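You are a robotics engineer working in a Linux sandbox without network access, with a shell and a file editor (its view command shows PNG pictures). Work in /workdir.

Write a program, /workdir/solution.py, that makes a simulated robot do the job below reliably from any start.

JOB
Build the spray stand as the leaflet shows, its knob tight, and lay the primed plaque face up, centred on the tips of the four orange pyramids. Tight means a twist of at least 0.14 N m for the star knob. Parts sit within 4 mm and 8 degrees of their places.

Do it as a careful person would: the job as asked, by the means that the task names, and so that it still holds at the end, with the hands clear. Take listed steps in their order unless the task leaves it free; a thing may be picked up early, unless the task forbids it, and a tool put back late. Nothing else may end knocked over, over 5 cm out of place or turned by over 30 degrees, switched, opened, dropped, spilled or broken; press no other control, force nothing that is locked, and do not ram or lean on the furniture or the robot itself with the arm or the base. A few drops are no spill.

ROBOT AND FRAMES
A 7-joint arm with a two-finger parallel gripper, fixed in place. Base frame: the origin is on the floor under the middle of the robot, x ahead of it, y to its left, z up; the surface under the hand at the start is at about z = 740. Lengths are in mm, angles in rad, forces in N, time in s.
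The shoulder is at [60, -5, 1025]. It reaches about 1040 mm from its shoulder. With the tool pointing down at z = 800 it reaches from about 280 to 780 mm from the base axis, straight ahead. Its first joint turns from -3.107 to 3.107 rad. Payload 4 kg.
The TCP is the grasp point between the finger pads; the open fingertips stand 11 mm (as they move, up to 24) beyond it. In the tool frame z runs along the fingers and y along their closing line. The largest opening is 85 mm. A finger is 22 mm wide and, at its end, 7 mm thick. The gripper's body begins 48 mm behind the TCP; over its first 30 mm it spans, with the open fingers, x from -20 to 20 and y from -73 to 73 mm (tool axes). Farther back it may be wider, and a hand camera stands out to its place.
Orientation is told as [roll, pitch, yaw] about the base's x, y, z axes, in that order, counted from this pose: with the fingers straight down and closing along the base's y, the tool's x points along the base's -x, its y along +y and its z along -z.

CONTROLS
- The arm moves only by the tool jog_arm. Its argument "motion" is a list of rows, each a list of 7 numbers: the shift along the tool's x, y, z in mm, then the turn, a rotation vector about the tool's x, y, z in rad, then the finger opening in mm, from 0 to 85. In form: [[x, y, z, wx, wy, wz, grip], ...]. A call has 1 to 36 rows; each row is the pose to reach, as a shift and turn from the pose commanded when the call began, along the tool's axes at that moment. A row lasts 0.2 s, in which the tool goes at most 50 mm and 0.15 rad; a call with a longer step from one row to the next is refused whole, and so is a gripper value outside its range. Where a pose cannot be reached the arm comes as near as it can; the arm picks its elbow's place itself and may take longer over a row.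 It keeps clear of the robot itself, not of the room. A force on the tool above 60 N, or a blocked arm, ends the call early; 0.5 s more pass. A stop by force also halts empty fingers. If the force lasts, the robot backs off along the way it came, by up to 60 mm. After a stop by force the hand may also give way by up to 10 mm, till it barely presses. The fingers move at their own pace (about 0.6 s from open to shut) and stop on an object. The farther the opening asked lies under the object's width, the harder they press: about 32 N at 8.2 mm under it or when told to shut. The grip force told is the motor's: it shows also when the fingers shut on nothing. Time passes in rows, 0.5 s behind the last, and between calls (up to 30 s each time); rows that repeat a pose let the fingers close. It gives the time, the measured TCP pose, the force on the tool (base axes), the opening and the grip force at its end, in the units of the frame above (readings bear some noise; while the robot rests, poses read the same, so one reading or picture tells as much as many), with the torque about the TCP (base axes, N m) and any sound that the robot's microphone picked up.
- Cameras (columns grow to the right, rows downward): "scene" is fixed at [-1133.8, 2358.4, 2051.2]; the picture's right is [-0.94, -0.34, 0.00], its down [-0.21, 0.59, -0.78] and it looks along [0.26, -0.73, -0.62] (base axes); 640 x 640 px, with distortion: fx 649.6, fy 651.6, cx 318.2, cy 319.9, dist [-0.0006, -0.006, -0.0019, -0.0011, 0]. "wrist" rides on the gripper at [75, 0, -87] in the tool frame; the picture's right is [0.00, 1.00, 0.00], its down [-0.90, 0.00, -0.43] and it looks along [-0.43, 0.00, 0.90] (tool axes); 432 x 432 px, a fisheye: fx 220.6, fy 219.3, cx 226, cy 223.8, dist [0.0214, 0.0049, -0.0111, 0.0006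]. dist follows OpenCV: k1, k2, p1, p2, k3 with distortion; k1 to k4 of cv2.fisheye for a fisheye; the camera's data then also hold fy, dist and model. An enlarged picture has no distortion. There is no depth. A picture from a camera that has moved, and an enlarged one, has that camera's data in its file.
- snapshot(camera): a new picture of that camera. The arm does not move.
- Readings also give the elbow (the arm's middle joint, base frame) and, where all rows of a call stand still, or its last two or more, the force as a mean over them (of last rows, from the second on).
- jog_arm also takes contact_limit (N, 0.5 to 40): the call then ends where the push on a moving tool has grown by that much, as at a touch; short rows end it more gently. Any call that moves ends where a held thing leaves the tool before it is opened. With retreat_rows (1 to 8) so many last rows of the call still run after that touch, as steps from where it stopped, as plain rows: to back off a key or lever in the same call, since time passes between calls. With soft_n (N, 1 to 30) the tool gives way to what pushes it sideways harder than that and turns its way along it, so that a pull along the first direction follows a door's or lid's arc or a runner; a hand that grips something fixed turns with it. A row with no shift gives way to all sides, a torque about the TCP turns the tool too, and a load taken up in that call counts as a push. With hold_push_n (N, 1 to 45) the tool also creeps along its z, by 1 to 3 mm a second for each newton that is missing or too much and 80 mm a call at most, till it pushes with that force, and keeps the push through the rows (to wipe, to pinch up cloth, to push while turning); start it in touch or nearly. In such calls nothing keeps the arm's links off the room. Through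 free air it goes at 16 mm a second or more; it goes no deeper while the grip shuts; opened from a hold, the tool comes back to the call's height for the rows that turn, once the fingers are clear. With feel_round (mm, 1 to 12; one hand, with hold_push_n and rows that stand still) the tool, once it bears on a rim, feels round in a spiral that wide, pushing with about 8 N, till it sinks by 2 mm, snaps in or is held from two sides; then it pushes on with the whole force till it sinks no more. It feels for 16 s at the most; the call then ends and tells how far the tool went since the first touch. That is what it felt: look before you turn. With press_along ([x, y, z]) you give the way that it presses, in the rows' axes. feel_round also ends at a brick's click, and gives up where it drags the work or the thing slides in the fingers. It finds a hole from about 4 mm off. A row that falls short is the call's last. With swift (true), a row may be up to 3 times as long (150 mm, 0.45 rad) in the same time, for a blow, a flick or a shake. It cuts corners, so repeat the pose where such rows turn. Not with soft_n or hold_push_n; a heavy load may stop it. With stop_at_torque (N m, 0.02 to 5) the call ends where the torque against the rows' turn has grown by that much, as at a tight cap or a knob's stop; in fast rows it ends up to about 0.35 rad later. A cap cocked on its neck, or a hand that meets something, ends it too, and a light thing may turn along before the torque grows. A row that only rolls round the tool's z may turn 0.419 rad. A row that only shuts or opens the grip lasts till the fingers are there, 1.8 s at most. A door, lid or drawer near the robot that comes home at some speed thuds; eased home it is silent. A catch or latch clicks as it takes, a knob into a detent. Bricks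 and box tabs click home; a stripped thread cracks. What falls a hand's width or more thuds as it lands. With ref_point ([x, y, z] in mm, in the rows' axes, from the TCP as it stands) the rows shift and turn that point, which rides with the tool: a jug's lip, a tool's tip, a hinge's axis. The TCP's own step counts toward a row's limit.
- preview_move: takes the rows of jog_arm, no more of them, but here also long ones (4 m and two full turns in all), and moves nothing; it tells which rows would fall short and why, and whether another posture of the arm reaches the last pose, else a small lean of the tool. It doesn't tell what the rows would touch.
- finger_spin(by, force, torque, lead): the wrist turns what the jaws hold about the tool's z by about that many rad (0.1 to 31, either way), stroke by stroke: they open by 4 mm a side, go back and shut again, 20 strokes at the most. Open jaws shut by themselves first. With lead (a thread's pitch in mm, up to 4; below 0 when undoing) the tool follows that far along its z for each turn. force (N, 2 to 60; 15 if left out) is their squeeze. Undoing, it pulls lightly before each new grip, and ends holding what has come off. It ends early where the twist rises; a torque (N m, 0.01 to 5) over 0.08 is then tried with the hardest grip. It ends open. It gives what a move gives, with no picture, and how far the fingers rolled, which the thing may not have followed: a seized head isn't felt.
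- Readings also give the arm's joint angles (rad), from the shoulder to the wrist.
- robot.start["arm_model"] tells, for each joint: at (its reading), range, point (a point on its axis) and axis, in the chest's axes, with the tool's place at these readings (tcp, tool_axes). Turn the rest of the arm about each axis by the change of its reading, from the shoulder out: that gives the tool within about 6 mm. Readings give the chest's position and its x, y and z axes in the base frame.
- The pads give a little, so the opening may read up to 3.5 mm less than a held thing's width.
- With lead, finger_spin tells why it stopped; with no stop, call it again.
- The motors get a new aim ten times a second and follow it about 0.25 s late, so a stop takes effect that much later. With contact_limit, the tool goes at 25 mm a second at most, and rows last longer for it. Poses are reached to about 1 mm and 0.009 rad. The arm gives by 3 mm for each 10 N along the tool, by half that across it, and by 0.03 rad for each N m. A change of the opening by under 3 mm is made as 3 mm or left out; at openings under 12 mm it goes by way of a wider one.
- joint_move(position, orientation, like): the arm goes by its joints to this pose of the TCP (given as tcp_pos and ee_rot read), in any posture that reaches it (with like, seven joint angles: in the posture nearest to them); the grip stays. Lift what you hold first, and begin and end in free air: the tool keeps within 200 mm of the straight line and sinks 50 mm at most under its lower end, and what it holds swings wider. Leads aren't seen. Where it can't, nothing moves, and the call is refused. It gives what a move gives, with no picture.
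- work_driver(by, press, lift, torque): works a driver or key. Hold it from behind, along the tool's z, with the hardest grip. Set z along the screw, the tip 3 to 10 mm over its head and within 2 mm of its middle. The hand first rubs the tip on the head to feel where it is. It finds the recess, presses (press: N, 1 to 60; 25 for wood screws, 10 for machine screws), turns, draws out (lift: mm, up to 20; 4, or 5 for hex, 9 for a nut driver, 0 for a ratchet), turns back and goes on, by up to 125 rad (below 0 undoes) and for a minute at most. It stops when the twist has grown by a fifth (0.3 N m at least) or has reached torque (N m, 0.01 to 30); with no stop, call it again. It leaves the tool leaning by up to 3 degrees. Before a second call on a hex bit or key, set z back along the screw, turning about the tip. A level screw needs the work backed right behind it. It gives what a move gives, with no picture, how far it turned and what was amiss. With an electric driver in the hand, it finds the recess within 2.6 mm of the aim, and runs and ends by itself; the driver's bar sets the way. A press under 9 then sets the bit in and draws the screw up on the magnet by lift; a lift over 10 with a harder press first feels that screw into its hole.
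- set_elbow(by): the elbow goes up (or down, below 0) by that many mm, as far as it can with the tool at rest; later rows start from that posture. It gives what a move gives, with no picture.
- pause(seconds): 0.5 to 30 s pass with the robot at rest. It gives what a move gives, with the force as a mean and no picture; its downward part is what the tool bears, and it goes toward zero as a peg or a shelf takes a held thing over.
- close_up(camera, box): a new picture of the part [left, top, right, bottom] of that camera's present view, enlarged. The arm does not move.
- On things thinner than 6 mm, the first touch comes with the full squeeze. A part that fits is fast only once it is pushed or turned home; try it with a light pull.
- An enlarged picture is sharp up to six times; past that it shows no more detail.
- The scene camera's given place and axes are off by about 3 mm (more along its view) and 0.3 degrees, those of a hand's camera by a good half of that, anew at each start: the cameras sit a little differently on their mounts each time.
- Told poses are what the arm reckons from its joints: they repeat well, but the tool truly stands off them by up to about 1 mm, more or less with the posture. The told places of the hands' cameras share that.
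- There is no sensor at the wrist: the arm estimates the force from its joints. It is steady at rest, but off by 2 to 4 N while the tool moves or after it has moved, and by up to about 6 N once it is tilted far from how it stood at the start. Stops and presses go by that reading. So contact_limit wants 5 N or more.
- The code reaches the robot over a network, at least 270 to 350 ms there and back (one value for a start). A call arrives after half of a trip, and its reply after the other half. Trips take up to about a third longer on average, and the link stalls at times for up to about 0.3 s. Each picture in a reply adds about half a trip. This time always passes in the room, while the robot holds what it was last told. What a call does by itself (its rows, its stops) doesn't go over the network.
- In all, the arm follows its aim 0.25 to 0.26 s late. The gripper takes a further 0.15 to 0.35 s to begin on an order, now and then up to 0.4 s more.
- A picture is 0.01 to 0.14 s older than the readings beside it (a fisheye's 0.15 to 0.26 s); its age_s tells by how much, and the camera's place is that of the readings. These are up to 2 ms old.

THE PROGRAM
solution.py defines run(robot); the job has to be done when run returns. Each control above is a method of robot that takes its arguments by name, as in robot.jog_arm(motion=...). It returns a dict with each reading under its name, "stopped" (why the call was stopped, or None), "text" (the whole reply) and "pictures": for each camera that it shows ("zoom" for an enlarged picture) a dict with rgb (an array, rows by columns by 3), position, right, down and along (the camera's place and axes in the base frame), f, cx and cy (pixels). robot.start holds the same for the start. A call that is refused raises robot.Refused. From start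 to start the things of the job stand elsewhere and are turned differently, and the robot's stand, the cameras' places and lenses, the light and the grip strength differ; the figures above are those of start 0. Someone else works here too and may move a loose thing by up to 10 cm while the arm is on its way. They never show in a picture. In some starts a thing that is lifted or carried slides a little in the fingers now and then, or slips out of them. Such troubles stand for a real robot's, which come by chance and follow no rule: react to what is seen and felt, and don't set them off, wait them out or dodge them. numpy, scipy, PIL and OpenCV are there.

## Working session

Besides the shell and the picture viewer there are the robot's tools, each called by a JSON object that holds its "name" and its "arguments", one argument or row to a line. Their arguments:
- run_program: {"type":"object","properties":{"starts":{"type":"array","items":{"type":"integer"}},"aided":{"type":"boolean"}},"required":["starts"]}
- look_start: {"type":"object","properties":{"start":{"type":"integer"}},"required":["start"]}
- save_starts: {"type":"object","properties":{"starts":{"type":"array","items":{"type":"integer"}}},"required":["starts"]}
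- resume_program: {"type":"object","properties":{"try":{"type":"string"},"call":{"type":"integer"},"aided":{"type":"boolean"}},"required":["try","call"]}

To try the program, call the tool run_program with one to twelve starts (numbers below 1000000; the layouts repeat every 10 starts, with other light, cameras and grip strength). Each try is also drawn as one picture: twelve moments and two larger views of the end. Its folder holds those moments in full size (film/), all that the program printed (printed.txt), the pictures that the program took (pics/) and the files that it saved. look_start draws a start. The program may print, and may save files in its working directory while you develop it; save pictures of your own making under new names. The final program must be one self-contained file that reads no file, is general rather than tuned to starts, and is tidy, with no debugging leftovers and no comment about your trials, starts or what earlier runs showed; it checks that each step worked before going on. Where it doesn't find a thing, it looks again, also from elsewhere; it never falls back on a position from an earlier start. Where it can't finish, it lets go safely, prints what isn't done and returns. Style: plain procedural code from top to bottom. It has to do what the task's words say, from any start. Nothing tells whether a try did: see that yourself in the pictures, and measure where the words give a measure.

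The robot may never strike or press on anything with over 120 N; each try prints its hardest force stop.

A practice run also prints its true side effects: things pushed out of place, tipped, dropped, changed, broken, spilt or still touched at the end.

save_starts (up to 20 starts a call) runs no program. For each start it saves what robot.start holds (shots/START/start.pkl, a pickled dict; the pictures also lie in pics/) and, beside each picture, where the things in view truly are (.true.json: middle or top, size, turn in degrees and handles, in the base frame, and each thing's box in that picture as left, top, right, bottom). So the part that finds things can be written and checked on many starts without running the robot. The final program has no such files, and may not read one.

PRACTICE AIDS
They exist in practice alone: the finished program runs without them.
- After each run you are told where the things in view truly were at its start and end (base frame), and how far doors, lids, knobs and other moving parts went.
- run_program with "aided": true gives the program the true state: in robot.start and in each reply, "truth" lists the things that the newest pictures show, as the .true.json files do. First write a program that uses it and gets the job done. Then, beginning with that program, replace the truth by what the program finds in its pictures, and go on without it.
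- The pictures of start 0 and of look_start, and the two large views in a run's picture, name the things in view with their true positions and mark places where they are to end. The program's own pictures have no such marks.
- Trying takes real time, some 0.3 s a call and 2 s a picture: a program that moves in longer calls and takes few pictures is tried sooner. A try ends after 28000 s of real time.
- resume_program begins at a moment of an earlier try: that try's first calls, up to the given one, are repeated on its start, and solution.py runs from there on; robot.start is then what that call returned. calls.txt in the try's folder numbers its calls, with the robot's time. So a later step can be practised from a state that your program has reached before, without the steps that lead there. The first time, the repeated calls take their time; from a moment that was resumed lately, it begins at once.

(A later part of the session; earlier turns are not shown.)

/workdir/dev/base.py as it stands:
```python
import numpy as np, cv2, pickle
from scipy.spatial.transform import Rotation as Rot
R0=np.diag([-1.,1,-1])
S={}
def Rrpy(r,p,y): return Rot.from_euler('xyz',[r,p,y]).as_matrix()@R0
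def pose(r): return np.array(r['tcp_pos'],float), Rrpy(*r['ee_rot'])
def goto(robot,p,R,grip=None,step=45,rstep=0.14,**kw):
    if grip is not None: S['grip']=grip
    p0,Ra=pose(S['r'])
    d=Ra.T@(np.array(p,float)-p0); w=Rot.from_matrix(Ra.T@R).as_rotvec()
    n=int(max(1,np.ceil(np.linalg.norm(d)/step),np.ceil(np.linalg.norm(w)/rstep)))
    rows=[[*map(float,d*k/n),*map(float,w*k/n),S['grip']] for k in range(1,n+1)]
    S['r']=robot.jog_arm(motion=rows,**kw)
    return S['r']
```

{"name": "run_program", "arguments": {
  "starts": [1]
}}

```text
start 1: the program ran to its end; ended at 8 s after 12 calls; force stops 0; side effects: none; picture: runs/003_start1/film.png
truly, at the start (base frame, mm): square column middle [416.0, -354.0, 765.0], turned -171.0 degrees; blue cross arm middle [627.0, 205.0, 765.0], turned 0.0 degrees; white cross arm middle [627.0, 320.0, 771.0], turned 0.0 degrees; orange pyramid middle [552.0, 108.0, 778.0], turned 120.0 degrees; orange pyramid middle [512.0, -47.0, 778.0], turned -174.0 degrees; orange pyramid middle [709.0, -222.0, 778.0], turned 15.0 degrees; orange pyramid middle [747.0, -63.0, 778.0], turned -157.0 degrees; primed plaque middle [672.0, -360.0, 784.0], turned -90.0 degrees; star knob middle [436.0, -277.0, 749.0], turned 95.0 degrees; stand foot middle [627.0, -50.0, 807.0], turned -90.0 degrees; spray kit board middle [627.0, -50.0, 757.0], turned -90.0 degrees; spray stand leaflet middle [928.0, -61.0, 873.0], turned -89.0 degrees
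truly, at the end (base frame, mm): square column middle [416.0, -354.0, 765.0], turned -171.0 degrees; blue cross arm middle [627.0, 205.0, 765.0], turned 0.0 degrees; white cross arm middle [627.0, 320.0, 771.0], turned 0.0 degrees; orange pyramid middle [552.0, 108.0, 778.0], turned 120.0 degrees; orange pyramid middle [512.0, -47.0, 778.0], turned -174.0 degrees; orange pyramid middle [709.0, -222.0, 778.0], turned 15.0 degrees; orange pyramid middle [747.0, -63.0, 778.0], turned -157.0 degrees; primed plaque middle [672.0, -360.0, 784.0], turned -90.0 degrees; star knob middle [436.0, -277.0, 749.0], turned 95.0 degrees; stand foot middle [627.0, -50.0, 807.0], turned -90.0 degrees; spray kit board middle [627.0, -50.0, 757.0], turned -90.0 degrees; spray stand leaflet middle [928.0, -61.0, 873.0], turned -89.0 degrees
clock: 1.9
tcp_pos: [689.8, -60.8, 1060.0]
ee_rot: [0.0, -0.75, 0.0]
wrist_force: [-0.3, 2.2, -3.8]
moment: [-0.19, -0.47, -0.38]
finger_gap: 85.1
finger_force: 0.0
joint angles: [0.255, 0.361, 0.552, 1.693, -0.735, 0.485, -2.398]
elbow: [208.9, 32.1, 1417.0]
joints allow a turn about the tool's z of: [0.873, -6.283]
chest position: [0.1, -0.2, 1024.8]
chest axes: [[1.0, 0.0, 0.0], [0.0, 1.0, 0.0], [0.0, 0.0, 1.0]]
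dict_keys(['stopped', 'text', 'clock', 'tcp_pos', 'ee_rot', 'wrist_force', 'moment', 'finger_gap', 'finger_force', 'joint angles', 'elbow', "joints allow a turn about the tool's z of", 'chest position', 'chest axes', 'pictures']) dict_keys([])
taken
1.05 times; it has an f, cx and cy of its own
{'position': array([ 575.6,  -60.5, 1073. ]), 'right': array([ 7.0e-04,  1.0e+00, -1.7e-03]), 'down': array([0.3651, 0.0013, 0.931 ]), 'along': array([ 0.931 , -0.0012, -0.3651]), 'f': 231.1, 'cx': 215.8, 'cy': 264.2, 'age_s': 0.211, 'rgb': (432, 432, 3)}
2.90 times; it has an f, cx and cy of its own
```

```bash
cd /workdir; ls runs/003_start1 runs/003_start1/pics; cat runs/003_start1/calls.txt; cat runs/003_start1/pics/003*.json
```

```text
runs/003_start1:
calls.txt
film
film.png
pics
printed.txt
solution.py

runs/003_start1/pics:
000_scene.json
000_scene.png
000_wrist.json
000_wrist.png
002_wrist.json
002_wrist.png
003_zoom.json
003_zoom.png
004_zoom.json
004_zoom.png
005_zoom.json
005_zoom.png
006_zoom.json
006_zoom.png
007_zoom.json
007_zoom.png
008_zoom.json
008_zoom.png
010_zoom.json
010_zoom.png
011_zoom.json
011_zoom.png
012_zoom.json
012_zoom.png
013_zoom.json
013_zoom.png
1 1.9 s jog_arm
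2 2.3 s snapshot
3 2.8 s close_up
4 3.4 s close_up
5 3.9 s close_up
6 4.4 s close_up
7 5.0 s close_up
8 5.5 s close_up
9 6.1 s close_up
10 6.6 s close_up
11 7.2 s close_up
12 7.7 s close_up
{"position": [575.6, -60.5, 1073.0], "right": [0.0007, 1.0, -0.0017], "down": [0.3651, 0.0013, 0.931], "along": [0.931, -0.0012, -0.3651], "f": 231.1, "cx": 215.8, "cy": 264.2, "age_s": 0.211}
```

View /workdir/runs/003_start1/film.png

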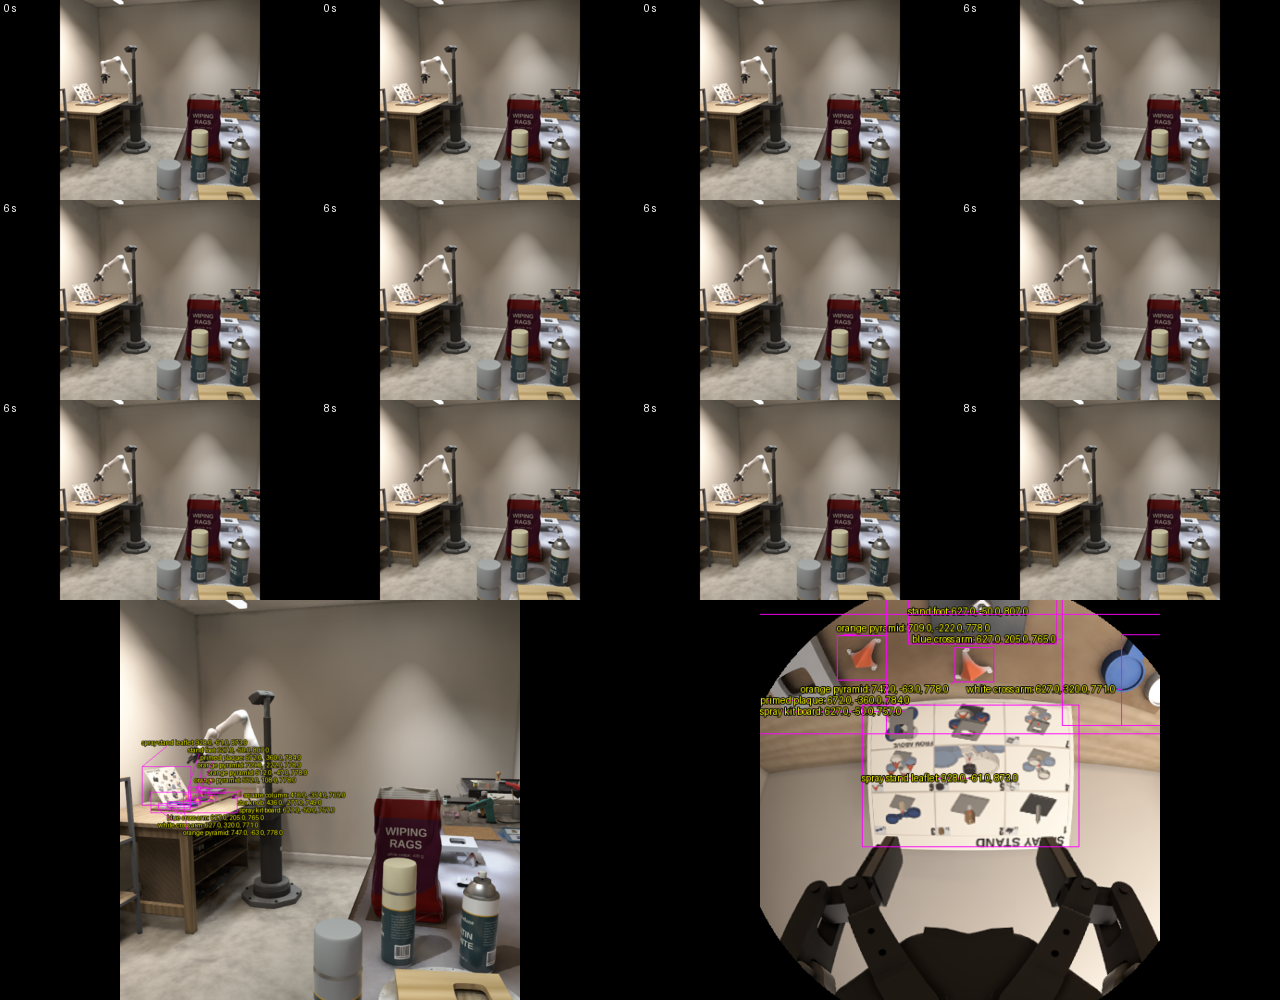

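```bash
cd /workdir; cat dev/base.py > solution.py; cat >> solution.py <<'EOF'
def zoom_at(robot,cam,P,half):
    d=np.array(P,float)-cam['position']; x,y,z=d@cam['right'],d@cam['down'],d@cam['along']
    K=np.array([[cam['f'],0,cam['cx']],[0,cam['fy'],cam['cy']],[0,0,1]])
    u,v=cv2.fisheye.distortPoints(np.array([[[x/z,y/z]]]),K,np.array(cam['dist']))[0,0]
    return robot.close_up(camera='wrist',box=[int(u-half),int(v-half),int(u+half),int(v+half)])
def run(robot):
    S['r']=robot.start; S['grip']=85
    r=goto(robot,[720,-61,1040],Rrpy(0,-0.6,0))
    cam=robot.snapshot(camera='wrist')['pictures']['wrist']
    up=np.array([0.59,0,0.81]); c=np.array([925,-61,873])
    for v in (85,-10,-105):
        for y in (135,0,-135):
            r=zoom_at(robot,cam,c+up*v+[0,y,0],44); print(r['text'])
EOF
```

```text
(no output)
```

{"name": "run_program", "arguments": {
  "starts": [1]
}}

```text
start 1: the program ran to its end; ended at 7 s after 11 calls; force stops 0; side effects: none; picture: runs/004_start1/film.png
truly, at the start (base frame, mm): square column middle [416.0, -354.0, 765.0], turned -171.0 degrees; blue cross arm middle [627.0, 205.0, 765.0], turned 0.0 degrees; white cross arm middle [627.0, 320.0, 771.0], turned 0.0 degrees; orange pyramid middle [552.0, 108.0, 778.0], turned 120.0 degrees; orange pyramid middle [512.0, -47.0, 778.0], turned -174.0 degrees; orange pyramid middle [709.0, -222.0, 778.0], turned 15.0 degrees; orange pyramid middle [747.0, -63.0, 778.0], turned -157.0 degrees; primed plaque middle [672.0, -360.0, 784.0], turned -90.0 degrees; star knob middle [436.0, -277.0, 749.0], turned 95.0 degrees; stand foot middle [627.0, -50.0, 807.0], turned -90.0 degrees; spray kit board middle [627.0, -50.0, 757.0], turned -90.0 degrees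; spray stand leaflet middle [928.0, -61.0, 873.0], turned -89.0 degrees
truly, at the end (base frame, mm): square column middle [416.0, -354.0, 765.0], turned -171.0 degrees; blue cross arm middle [627.0, 205.0, 765.0], turned 0.0 degrees; white cross arm middle [627.0, 320.0, 771.0], turned 0.0 degrees; orange pyramid middle [552.0, 108.0, 778.0], turned 120.0 degrees; orange pyramid middle [512.0, -47.0, 778.0], turned -174.0 degrees; orange pyramid middle [709.0, -222.0, 778.0], turned 15.0 degrees; orange pyramid middle [747.0, -63.0, 778.0], turned -157.0 degrees; primed plaque middle [672.0, -360.0, 784.0], turned -90.0 degrees; star knob middle [436.0, -277.0, 749.0], turned 95.0 degrees; stand foot middle [627.0, -50.0, 807.0], turned -90.0 degrees; spray stand leaflet middle [928.0, -61.0, 873.0], turned -89.0 degrees; spray kit board middle [627.0, -50.0, 757.0], turned -90.0 degrees
4.05 times; it has an f, cx and cy of its own
4.59 times; it has an f, cx and cy of its own
4.04 times; it has an f, cx and cy of its own
4.16 times; it has an f, cx and cy of its own
4.74 times; it has an f, cx and cy of its own
4.16 times; it has an f, cx and cy of its own
3.80 times; it has an f, cx and cy of its own
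4.30 times; it has an f, cx and cy of its own
3.79 times; it has an f, cx and cy of its own
```

```bash
cd /workdir; python3 -c "
import cv2,numpy as np,glob
fs=sorted(glob.glob('runs/004_start1/pics/*zoom.png'))
ims=[cv2.resize(cv2.imread(f)[::-1,::-1],(600,600),interpolation=cv2.INTER_CUBIC) for f in fs]
cv2.imwrite('pics/leaf.png',np.vstack([np.hstack(ims[i*3:i*3+3]) for i in range(3)]))
"
```

```text
(no output)
```

View /workdir/pics/leaf.png

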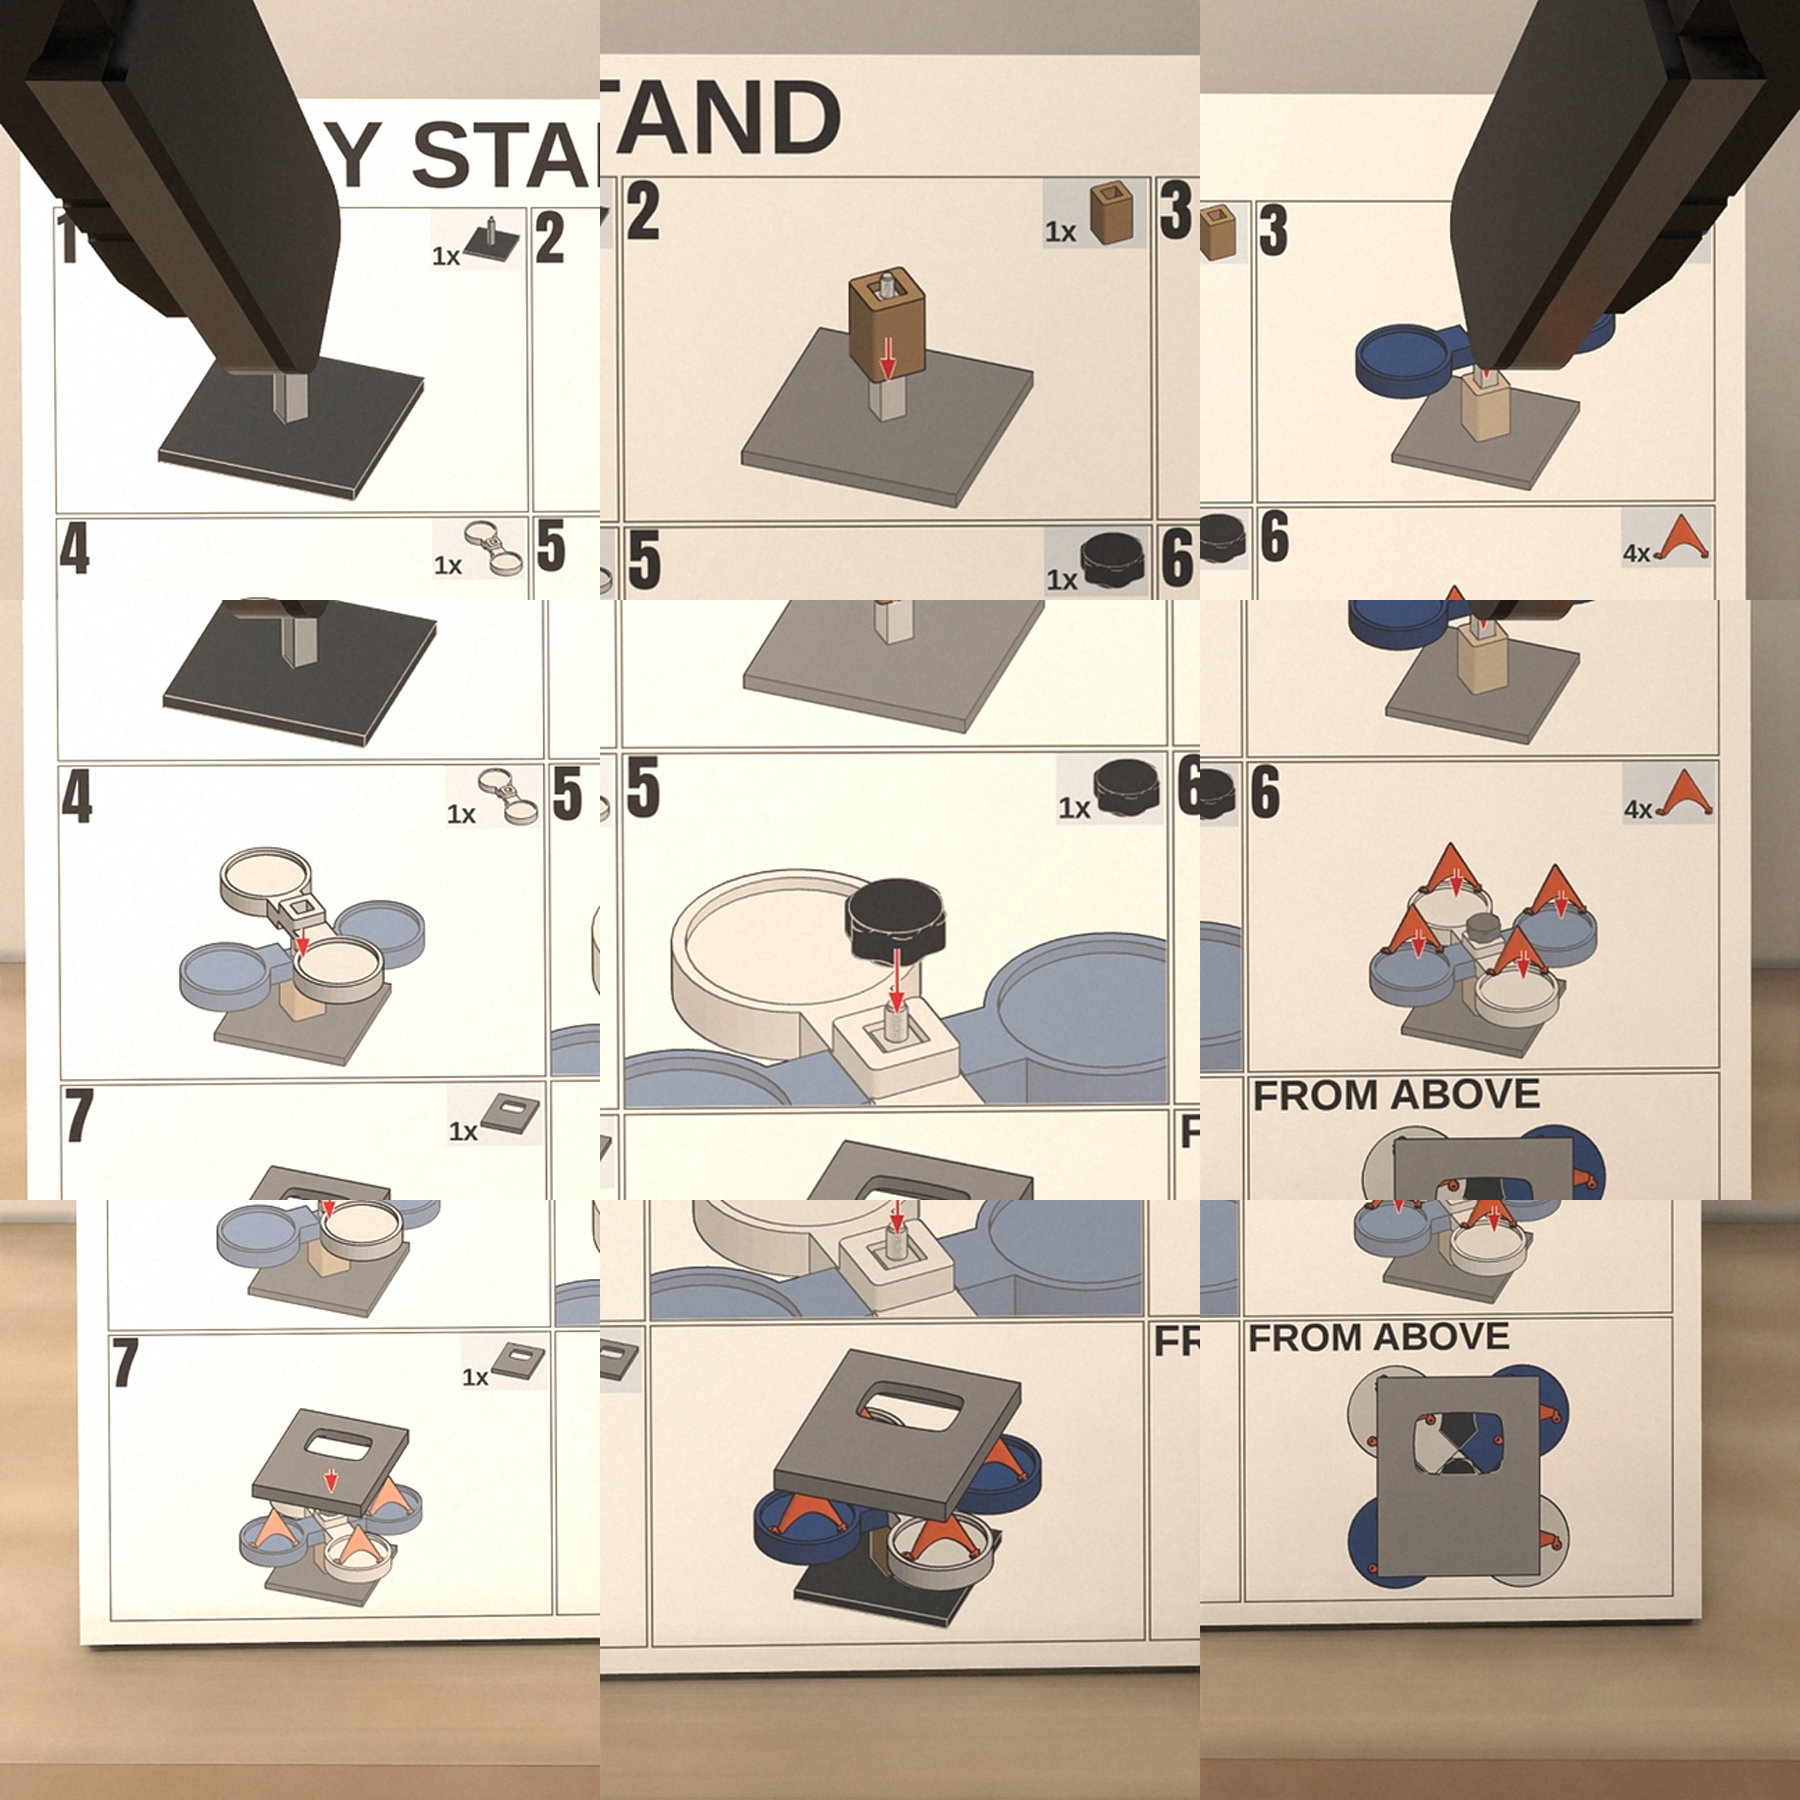

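```bash
cd /workdir; cat >> dev/base.py <<'EOF'
def fish(cam,P):
    d=np.atleast_2d(np.array(P,float))-cam['position']
    x,y,z=d@cam['right'],d@cam['down'],d@cam['along']
    r=np.hypot(x,y)+1e-9; th=np.arctan2(r,z); k=cam['dist']
    td=th*(1+k[0]*th**2+k[1]*th**4+k[2]*th**6+k[3]*th**8)
    return np.stack([cam['cx']+cam['f']*td*x/r,cam['cy']+cam['fy']*td*y/r],1)
LENS=dict(f=220.6,fy=219.3,cx=226.,cy=223.8,dist=[0.0214,0.0049,-0.0111,0.0006])
def camnow():
    p,R=pose(S['r'])
    return dict(position=p+R@[75,0,-87],right=R@[0,1,0],down=R@[-0.9025,0,-0.4307],along=R@[-0.4307,0,0.9025],**LENS)
def zoom_at(robot,P,mm):
    cam=camnow(); u,v=fish(cam,P)[0]; half=max(36,220*mm/np.linalg.norm(cam['position']-P))
    b=[max(0,int(u-half)),max(0,int(v-half)),min(432,int(u+half)),min(432,int(v+half))]
    return robot.close_up(camera='wrist',box=b)
def view(robot,P,dist,yaw,tilt,mm):
    # camera looks at P; tilt: angle of the camera's axis from straight down
    R=Rot.from_euler('z',yaw).as_matrix()@Rrpy(0,0.445-tilt,0)
    al=R@[-0.4307,0,0.9025]
    p=np.array(P,float)-al*dist-R@[75,0,-87]
    r=goto(robot,p,R)
    print(np.round(p),r['tcp_pos'],r['ee_rot'],r['joint angles'],r['stopped'])
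    return zoom_at(robot,P,mm)
EOF
cat dev/base.py > solution.py; cat >> solution.py <<'EOF'
def run(robot):
    S['r']=robot.start; S['grip']=85
    r=goto(robot,[740,-150,980],Rrpy(0,-0.55,0))
    up=np.array([0.59,0,0.81]); c=np.array([925,-61,873])
    zoom_at(robot,c+up*-100+[0,-135,0],50)
    zoom_at(robot,c+up*-100+[0,0,0],50)
    r=goto(robot,[740,-196,1060],Rrpy(0,-0.55,0))
    zoom_at(robot,c+up*85+[0,-135,0],50)
    zoom_at(robot,c+up*-10+[0,-135,0],50)
    r=goto(robot,[550,-50,1020],Rrpy(0,0,0))
    S['r']=r=robot.joint_move(position=[550,-50,1000],orientation=[0,0,np.pi],like=[0,0.5,0,1.4,0,1.2,0])
    print(r['text'])
    pi=np.pi
    view(robot,[627,-50,850],190,pi,0.0,30)
    zoom_at(robot,[627,-50,765],85)
    view(robot,[627,-50,840],200,pi/2,0.9,30)
    zoom_at(robot,[627,-50,800],85)
    view(robot,[627,205,775],220,pi,0.0,30)
    zoom_at(robot,[627,205,775],130)
    zoom_at(robot,[547,205,775],50)
    view(robot,[627,320,775],220,pi,0.0,30)
    zoom_at(robot,[627,320,775],130)
    view(robot,[627,205,775],220,pi/2,0.7,50)
    zoom_at(robot,[627,320,775],50)
    zoom_at(robot,[547,205,775],50)
    view(robot,[552,108,775],220,pi/2,0.7,45)
    view(robot,[552,108,775],220,pi,0.0,45)
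    r=goto(robot,[550,-50,1000],Rrpy(0,0,pi))
    view(robot,[436,-277,750],200,pi,0.0,30)
    zoom_at(robot,[416,-354,765],40)
    view(robot,[416,-354,790],200,pi,0.0,30)
    view(robot,[436,-277,750],220,pi,0.8,30)
    zoom_at(robot,[416,-354,765],40)
    view(robot,[672,-360,794],220,pi-0.4,0.0,120)
    view(robot,[640,-360,794],220,pi/2,0.7,120)
EOF
```

```text
(no output)
```

{"name": "run_program", "arguments": {
  "starts": [1]
}}

```text
start 1: the program ran to its end; ended at 63 s after 42 calls; force stops 0; side effects: none; picture: runs/005_start1/film.png
truly, at the start (base frame, mm): square column middle [416.0, -354.0, 765.0], turned -171.0 degrees; blue cross arm middle [627.0, 205.0, 765.0], turned 0.0 degrees; white cross arm middle [627.0, 320.0, 771.0], turned 0.0 degrees; orange pyramid middle [552.0, 108.0, 778.0], turned 120.0 degrees; orange pyramid middle [512.0, -47.0, 778.0], turned -174.0 degrees; orange pyramid middle [709.0, -222.0, 778.0], turned 15.0 degrees; orange pyramid middle [747.0, -63.0, 778.0], turned -157.0 degrees; primed plaque middle [672.0, -360.0, 784.0], turned -90.0 degrees; star knob middle [436.0, -277.0, 749.0], turned 95.0 degrees; stand foot middle [627.0, -50.0, 807.0], turned -90.0 degrees; spray kit board middle [627.0, -50.0, 757.0], turned -90.0 degrees; spray stand leaflet middle [928.0, -61.0, 873.0], turned -89.0 degrees
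truly, at the end (base frame, mm): square column middle [416.0, -354.0, 765.0], turned -171.0 degrees; blue cross arm middle [627.0, 205.0, 765.0], turned 0.0 degrees; white cross arm middle [627.0, 320.0, 771.0], turned 0.0 degrees; orange pyramid middle [512.0, 52.0, 778.0], turned 130.0 degrees; orange pyramid middle [512.0, -47.0, 778.0], turned -174.0 degrees; orange pyramid middle [709.0, -222.0, 778.0], turned 15.0 degrees; orange pyramid middle [747.0, -63.0, 778.0], turned -157.0 degrees; primed plaque middle [672.0, -360.0, 784.0], turned -90.0 degrees; star knob middle [436.0, -277.0, 749.0], turned 95.0 degrees; packing board middle [507.0, -265.0, 607.0], turned -90.0 degrees; stand foot middle [627.0, -50.0, 807.0], turned -90.0 degrees; spray kit board middle [627.0, -50.0, 757.0], turned -90.0 degrees; spray stand leaflet middle [928.0, -61.0, 873.0], turned -89.0 degrees
truly, parts that move: brown carton back bottom flap turns from 90 (shut) to 0 (open) degrees: 0 at the start, 0 to 0 on the way, 0 at the end; brown carton left bottom flap turns from 90 (shut) to 0 (open) degrees: 0 at the start, 0 to 0 on the way, 0 at the end; brown carton front bottom flap turns from 90 (shut) to 0 (open) degrees: 0 at the start, 0 to 0 on the way, 0 at the end
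clock: 16.9
tcp_pos: [550.1, -50.1, 999.9]
ee_rot: [0.004, 0.002, -3.14]
wrist_force: [-0.2, -1.1, -1.6]
moment: [0.13, -0.22, 0.15]
finger_gap: 85.1
finger_force: 0.1
joint angles: [-0.11, 0.471, -0.01, 1.389, 0.009, 1.278, 0.099]
elbow: [248.9, -25.8, 1399.9]
chest position: [0.1, -0.2, 1024.8]
chest axes: [[1.0, 0.0, 0.0], [0.0, 1.0, 0.0], [0.0, 0.0, 1.0]]
[597. -50. 929.] [596.8, -49.3, 930.0] [-0.007, 0.44, 3.138] [-0.176, 0.41, -0.065, 1.857, -0.07, 0.44, 0.176] None
[ 627. -101.  919.] [627.3, -100.9, 918.7] [-0.004, -0.454, 1.572] [-0.307, 0.855, 0.201, 1.061, -0.559, 1.471, -0.99] None
[597. 205. 884.] [596.0, 204.0, 883.3] [0.005, 0.442, -3.14] [0.618, 0.567, 0.222, 1.773, 0.182, 0.421, -0.604] None
[597. 320. 884.] [597.8, 319.8, 884.9] [0.002, 0.445, 3.141] [0.834, 0.686, 0.276, 1.541, 0.168, 0.583, -0.775] None
[627. 158. 878.] [627.3, 158.8, 877.1] [0.0, -0.256, 1.571] [0.298, 0.785, 0.305, 1.293, -0.527, 1.122, -1.412] None
[552.  61. 878.] [552.0, 60.7, 877.4] [-0.002, -0.256, 1.573] [0.155, 0.625, 0.304, 1.618, -0.515, 1.011, -1.175] None
[522. 108. 884.] [521.2, 107.2, 883.8] [-0.005, 0.443, 3.138] [0.476, 0.382, 0.218, 2.124, 0.18, 0.22, -0.463] None
[ 406. -277.  839.] [405.9, -277.4, 839.9] [0.004, 0.442, -3.136] [-1.218, 0.536, -0.405, 2.14, -0.562, 0.257, 1.426] None
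[ 386. -354.  879.] [384.0, -354.6, 879.5] [-0.007, 0.447, 3.133] [-1.307, 0.515, -0.312, 1.932, -0.469, 0.538, 1.429] None
[ 493. -277.  848.] [493.9, -277.2, 846.6] [0.004, -0.354, -3.142] [-0.398, 0.902, 0.161, 1.164, 0.051, 1.389, 0.501] None
[ 644. -348.  903.] [643.7, -347.0, 903.3] [-0.002, 0.44, 2.744] [-0.52, 0.719, 0.093, 1.381, -0.236, 0.623, 0.342] None
[ 640. -407.  897.] [639.7, -393.8, 896.7] [-0.071, -0.116, 1.803] [-0.644, 1.302, 0.461, 0.044, -0.588, 1.845, -0.712] None
```

```bash
cd /workdir; cat > dev/mont.py <<'EOF'
import cv2,numpy as np,glob,sys,os
def mont(fs,out,cols=4,size=432,flip=False,label=True):
    ims=[]
    for f in fs:
        im=cv2.imread(f) if isinstance(f,str) else f
        if flip: im=im[::-1,::-1]
        h,w=im.shape[:2]; s=size/max(h,w)
        im=cv2.resize(im,None,fx=s,fy=s,interpolation=cv2.INTER_CUBIC if s>1 else cv2.INTER_AREA)
        c=np.zeros((size,size,3),np.uint8); c[:im.shape[0],:im.shape[1]]=im[:size,:size]
        if label and isinstance(f,str): cv2.putText(c,os.path.basename(f)[:-4],(3,14),0,0.5,(0,255,255),1)
        ims.append(c)
    while len(ims)%cols: ims.append(np.zeros((size,size,3),np.uint8))
    cv2.imwrite(out,np.vstack([np.hstack(ims[i:i+cols]) for i in range(0,len(ims),cols)]))
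if __name__=='__main__':
    mont(sys.argv[4:],sys.argv[1],int(sys.argv[2]),int(sys.argv[3]))
EOF
python3 -c "
import sys; sys.path.insert(0,'dev')
from mont import *
fs=sorted(glob.glob('runs/005_start1/pics/*zoom.png'))
mont(fs[:4],'pics/a.png',2,600,True)
mont(fs[4:16],'pics/b.png',4,432)
mont(fs[16:],'pics/c.png',4,432)
"
```

```text
(no output)
```

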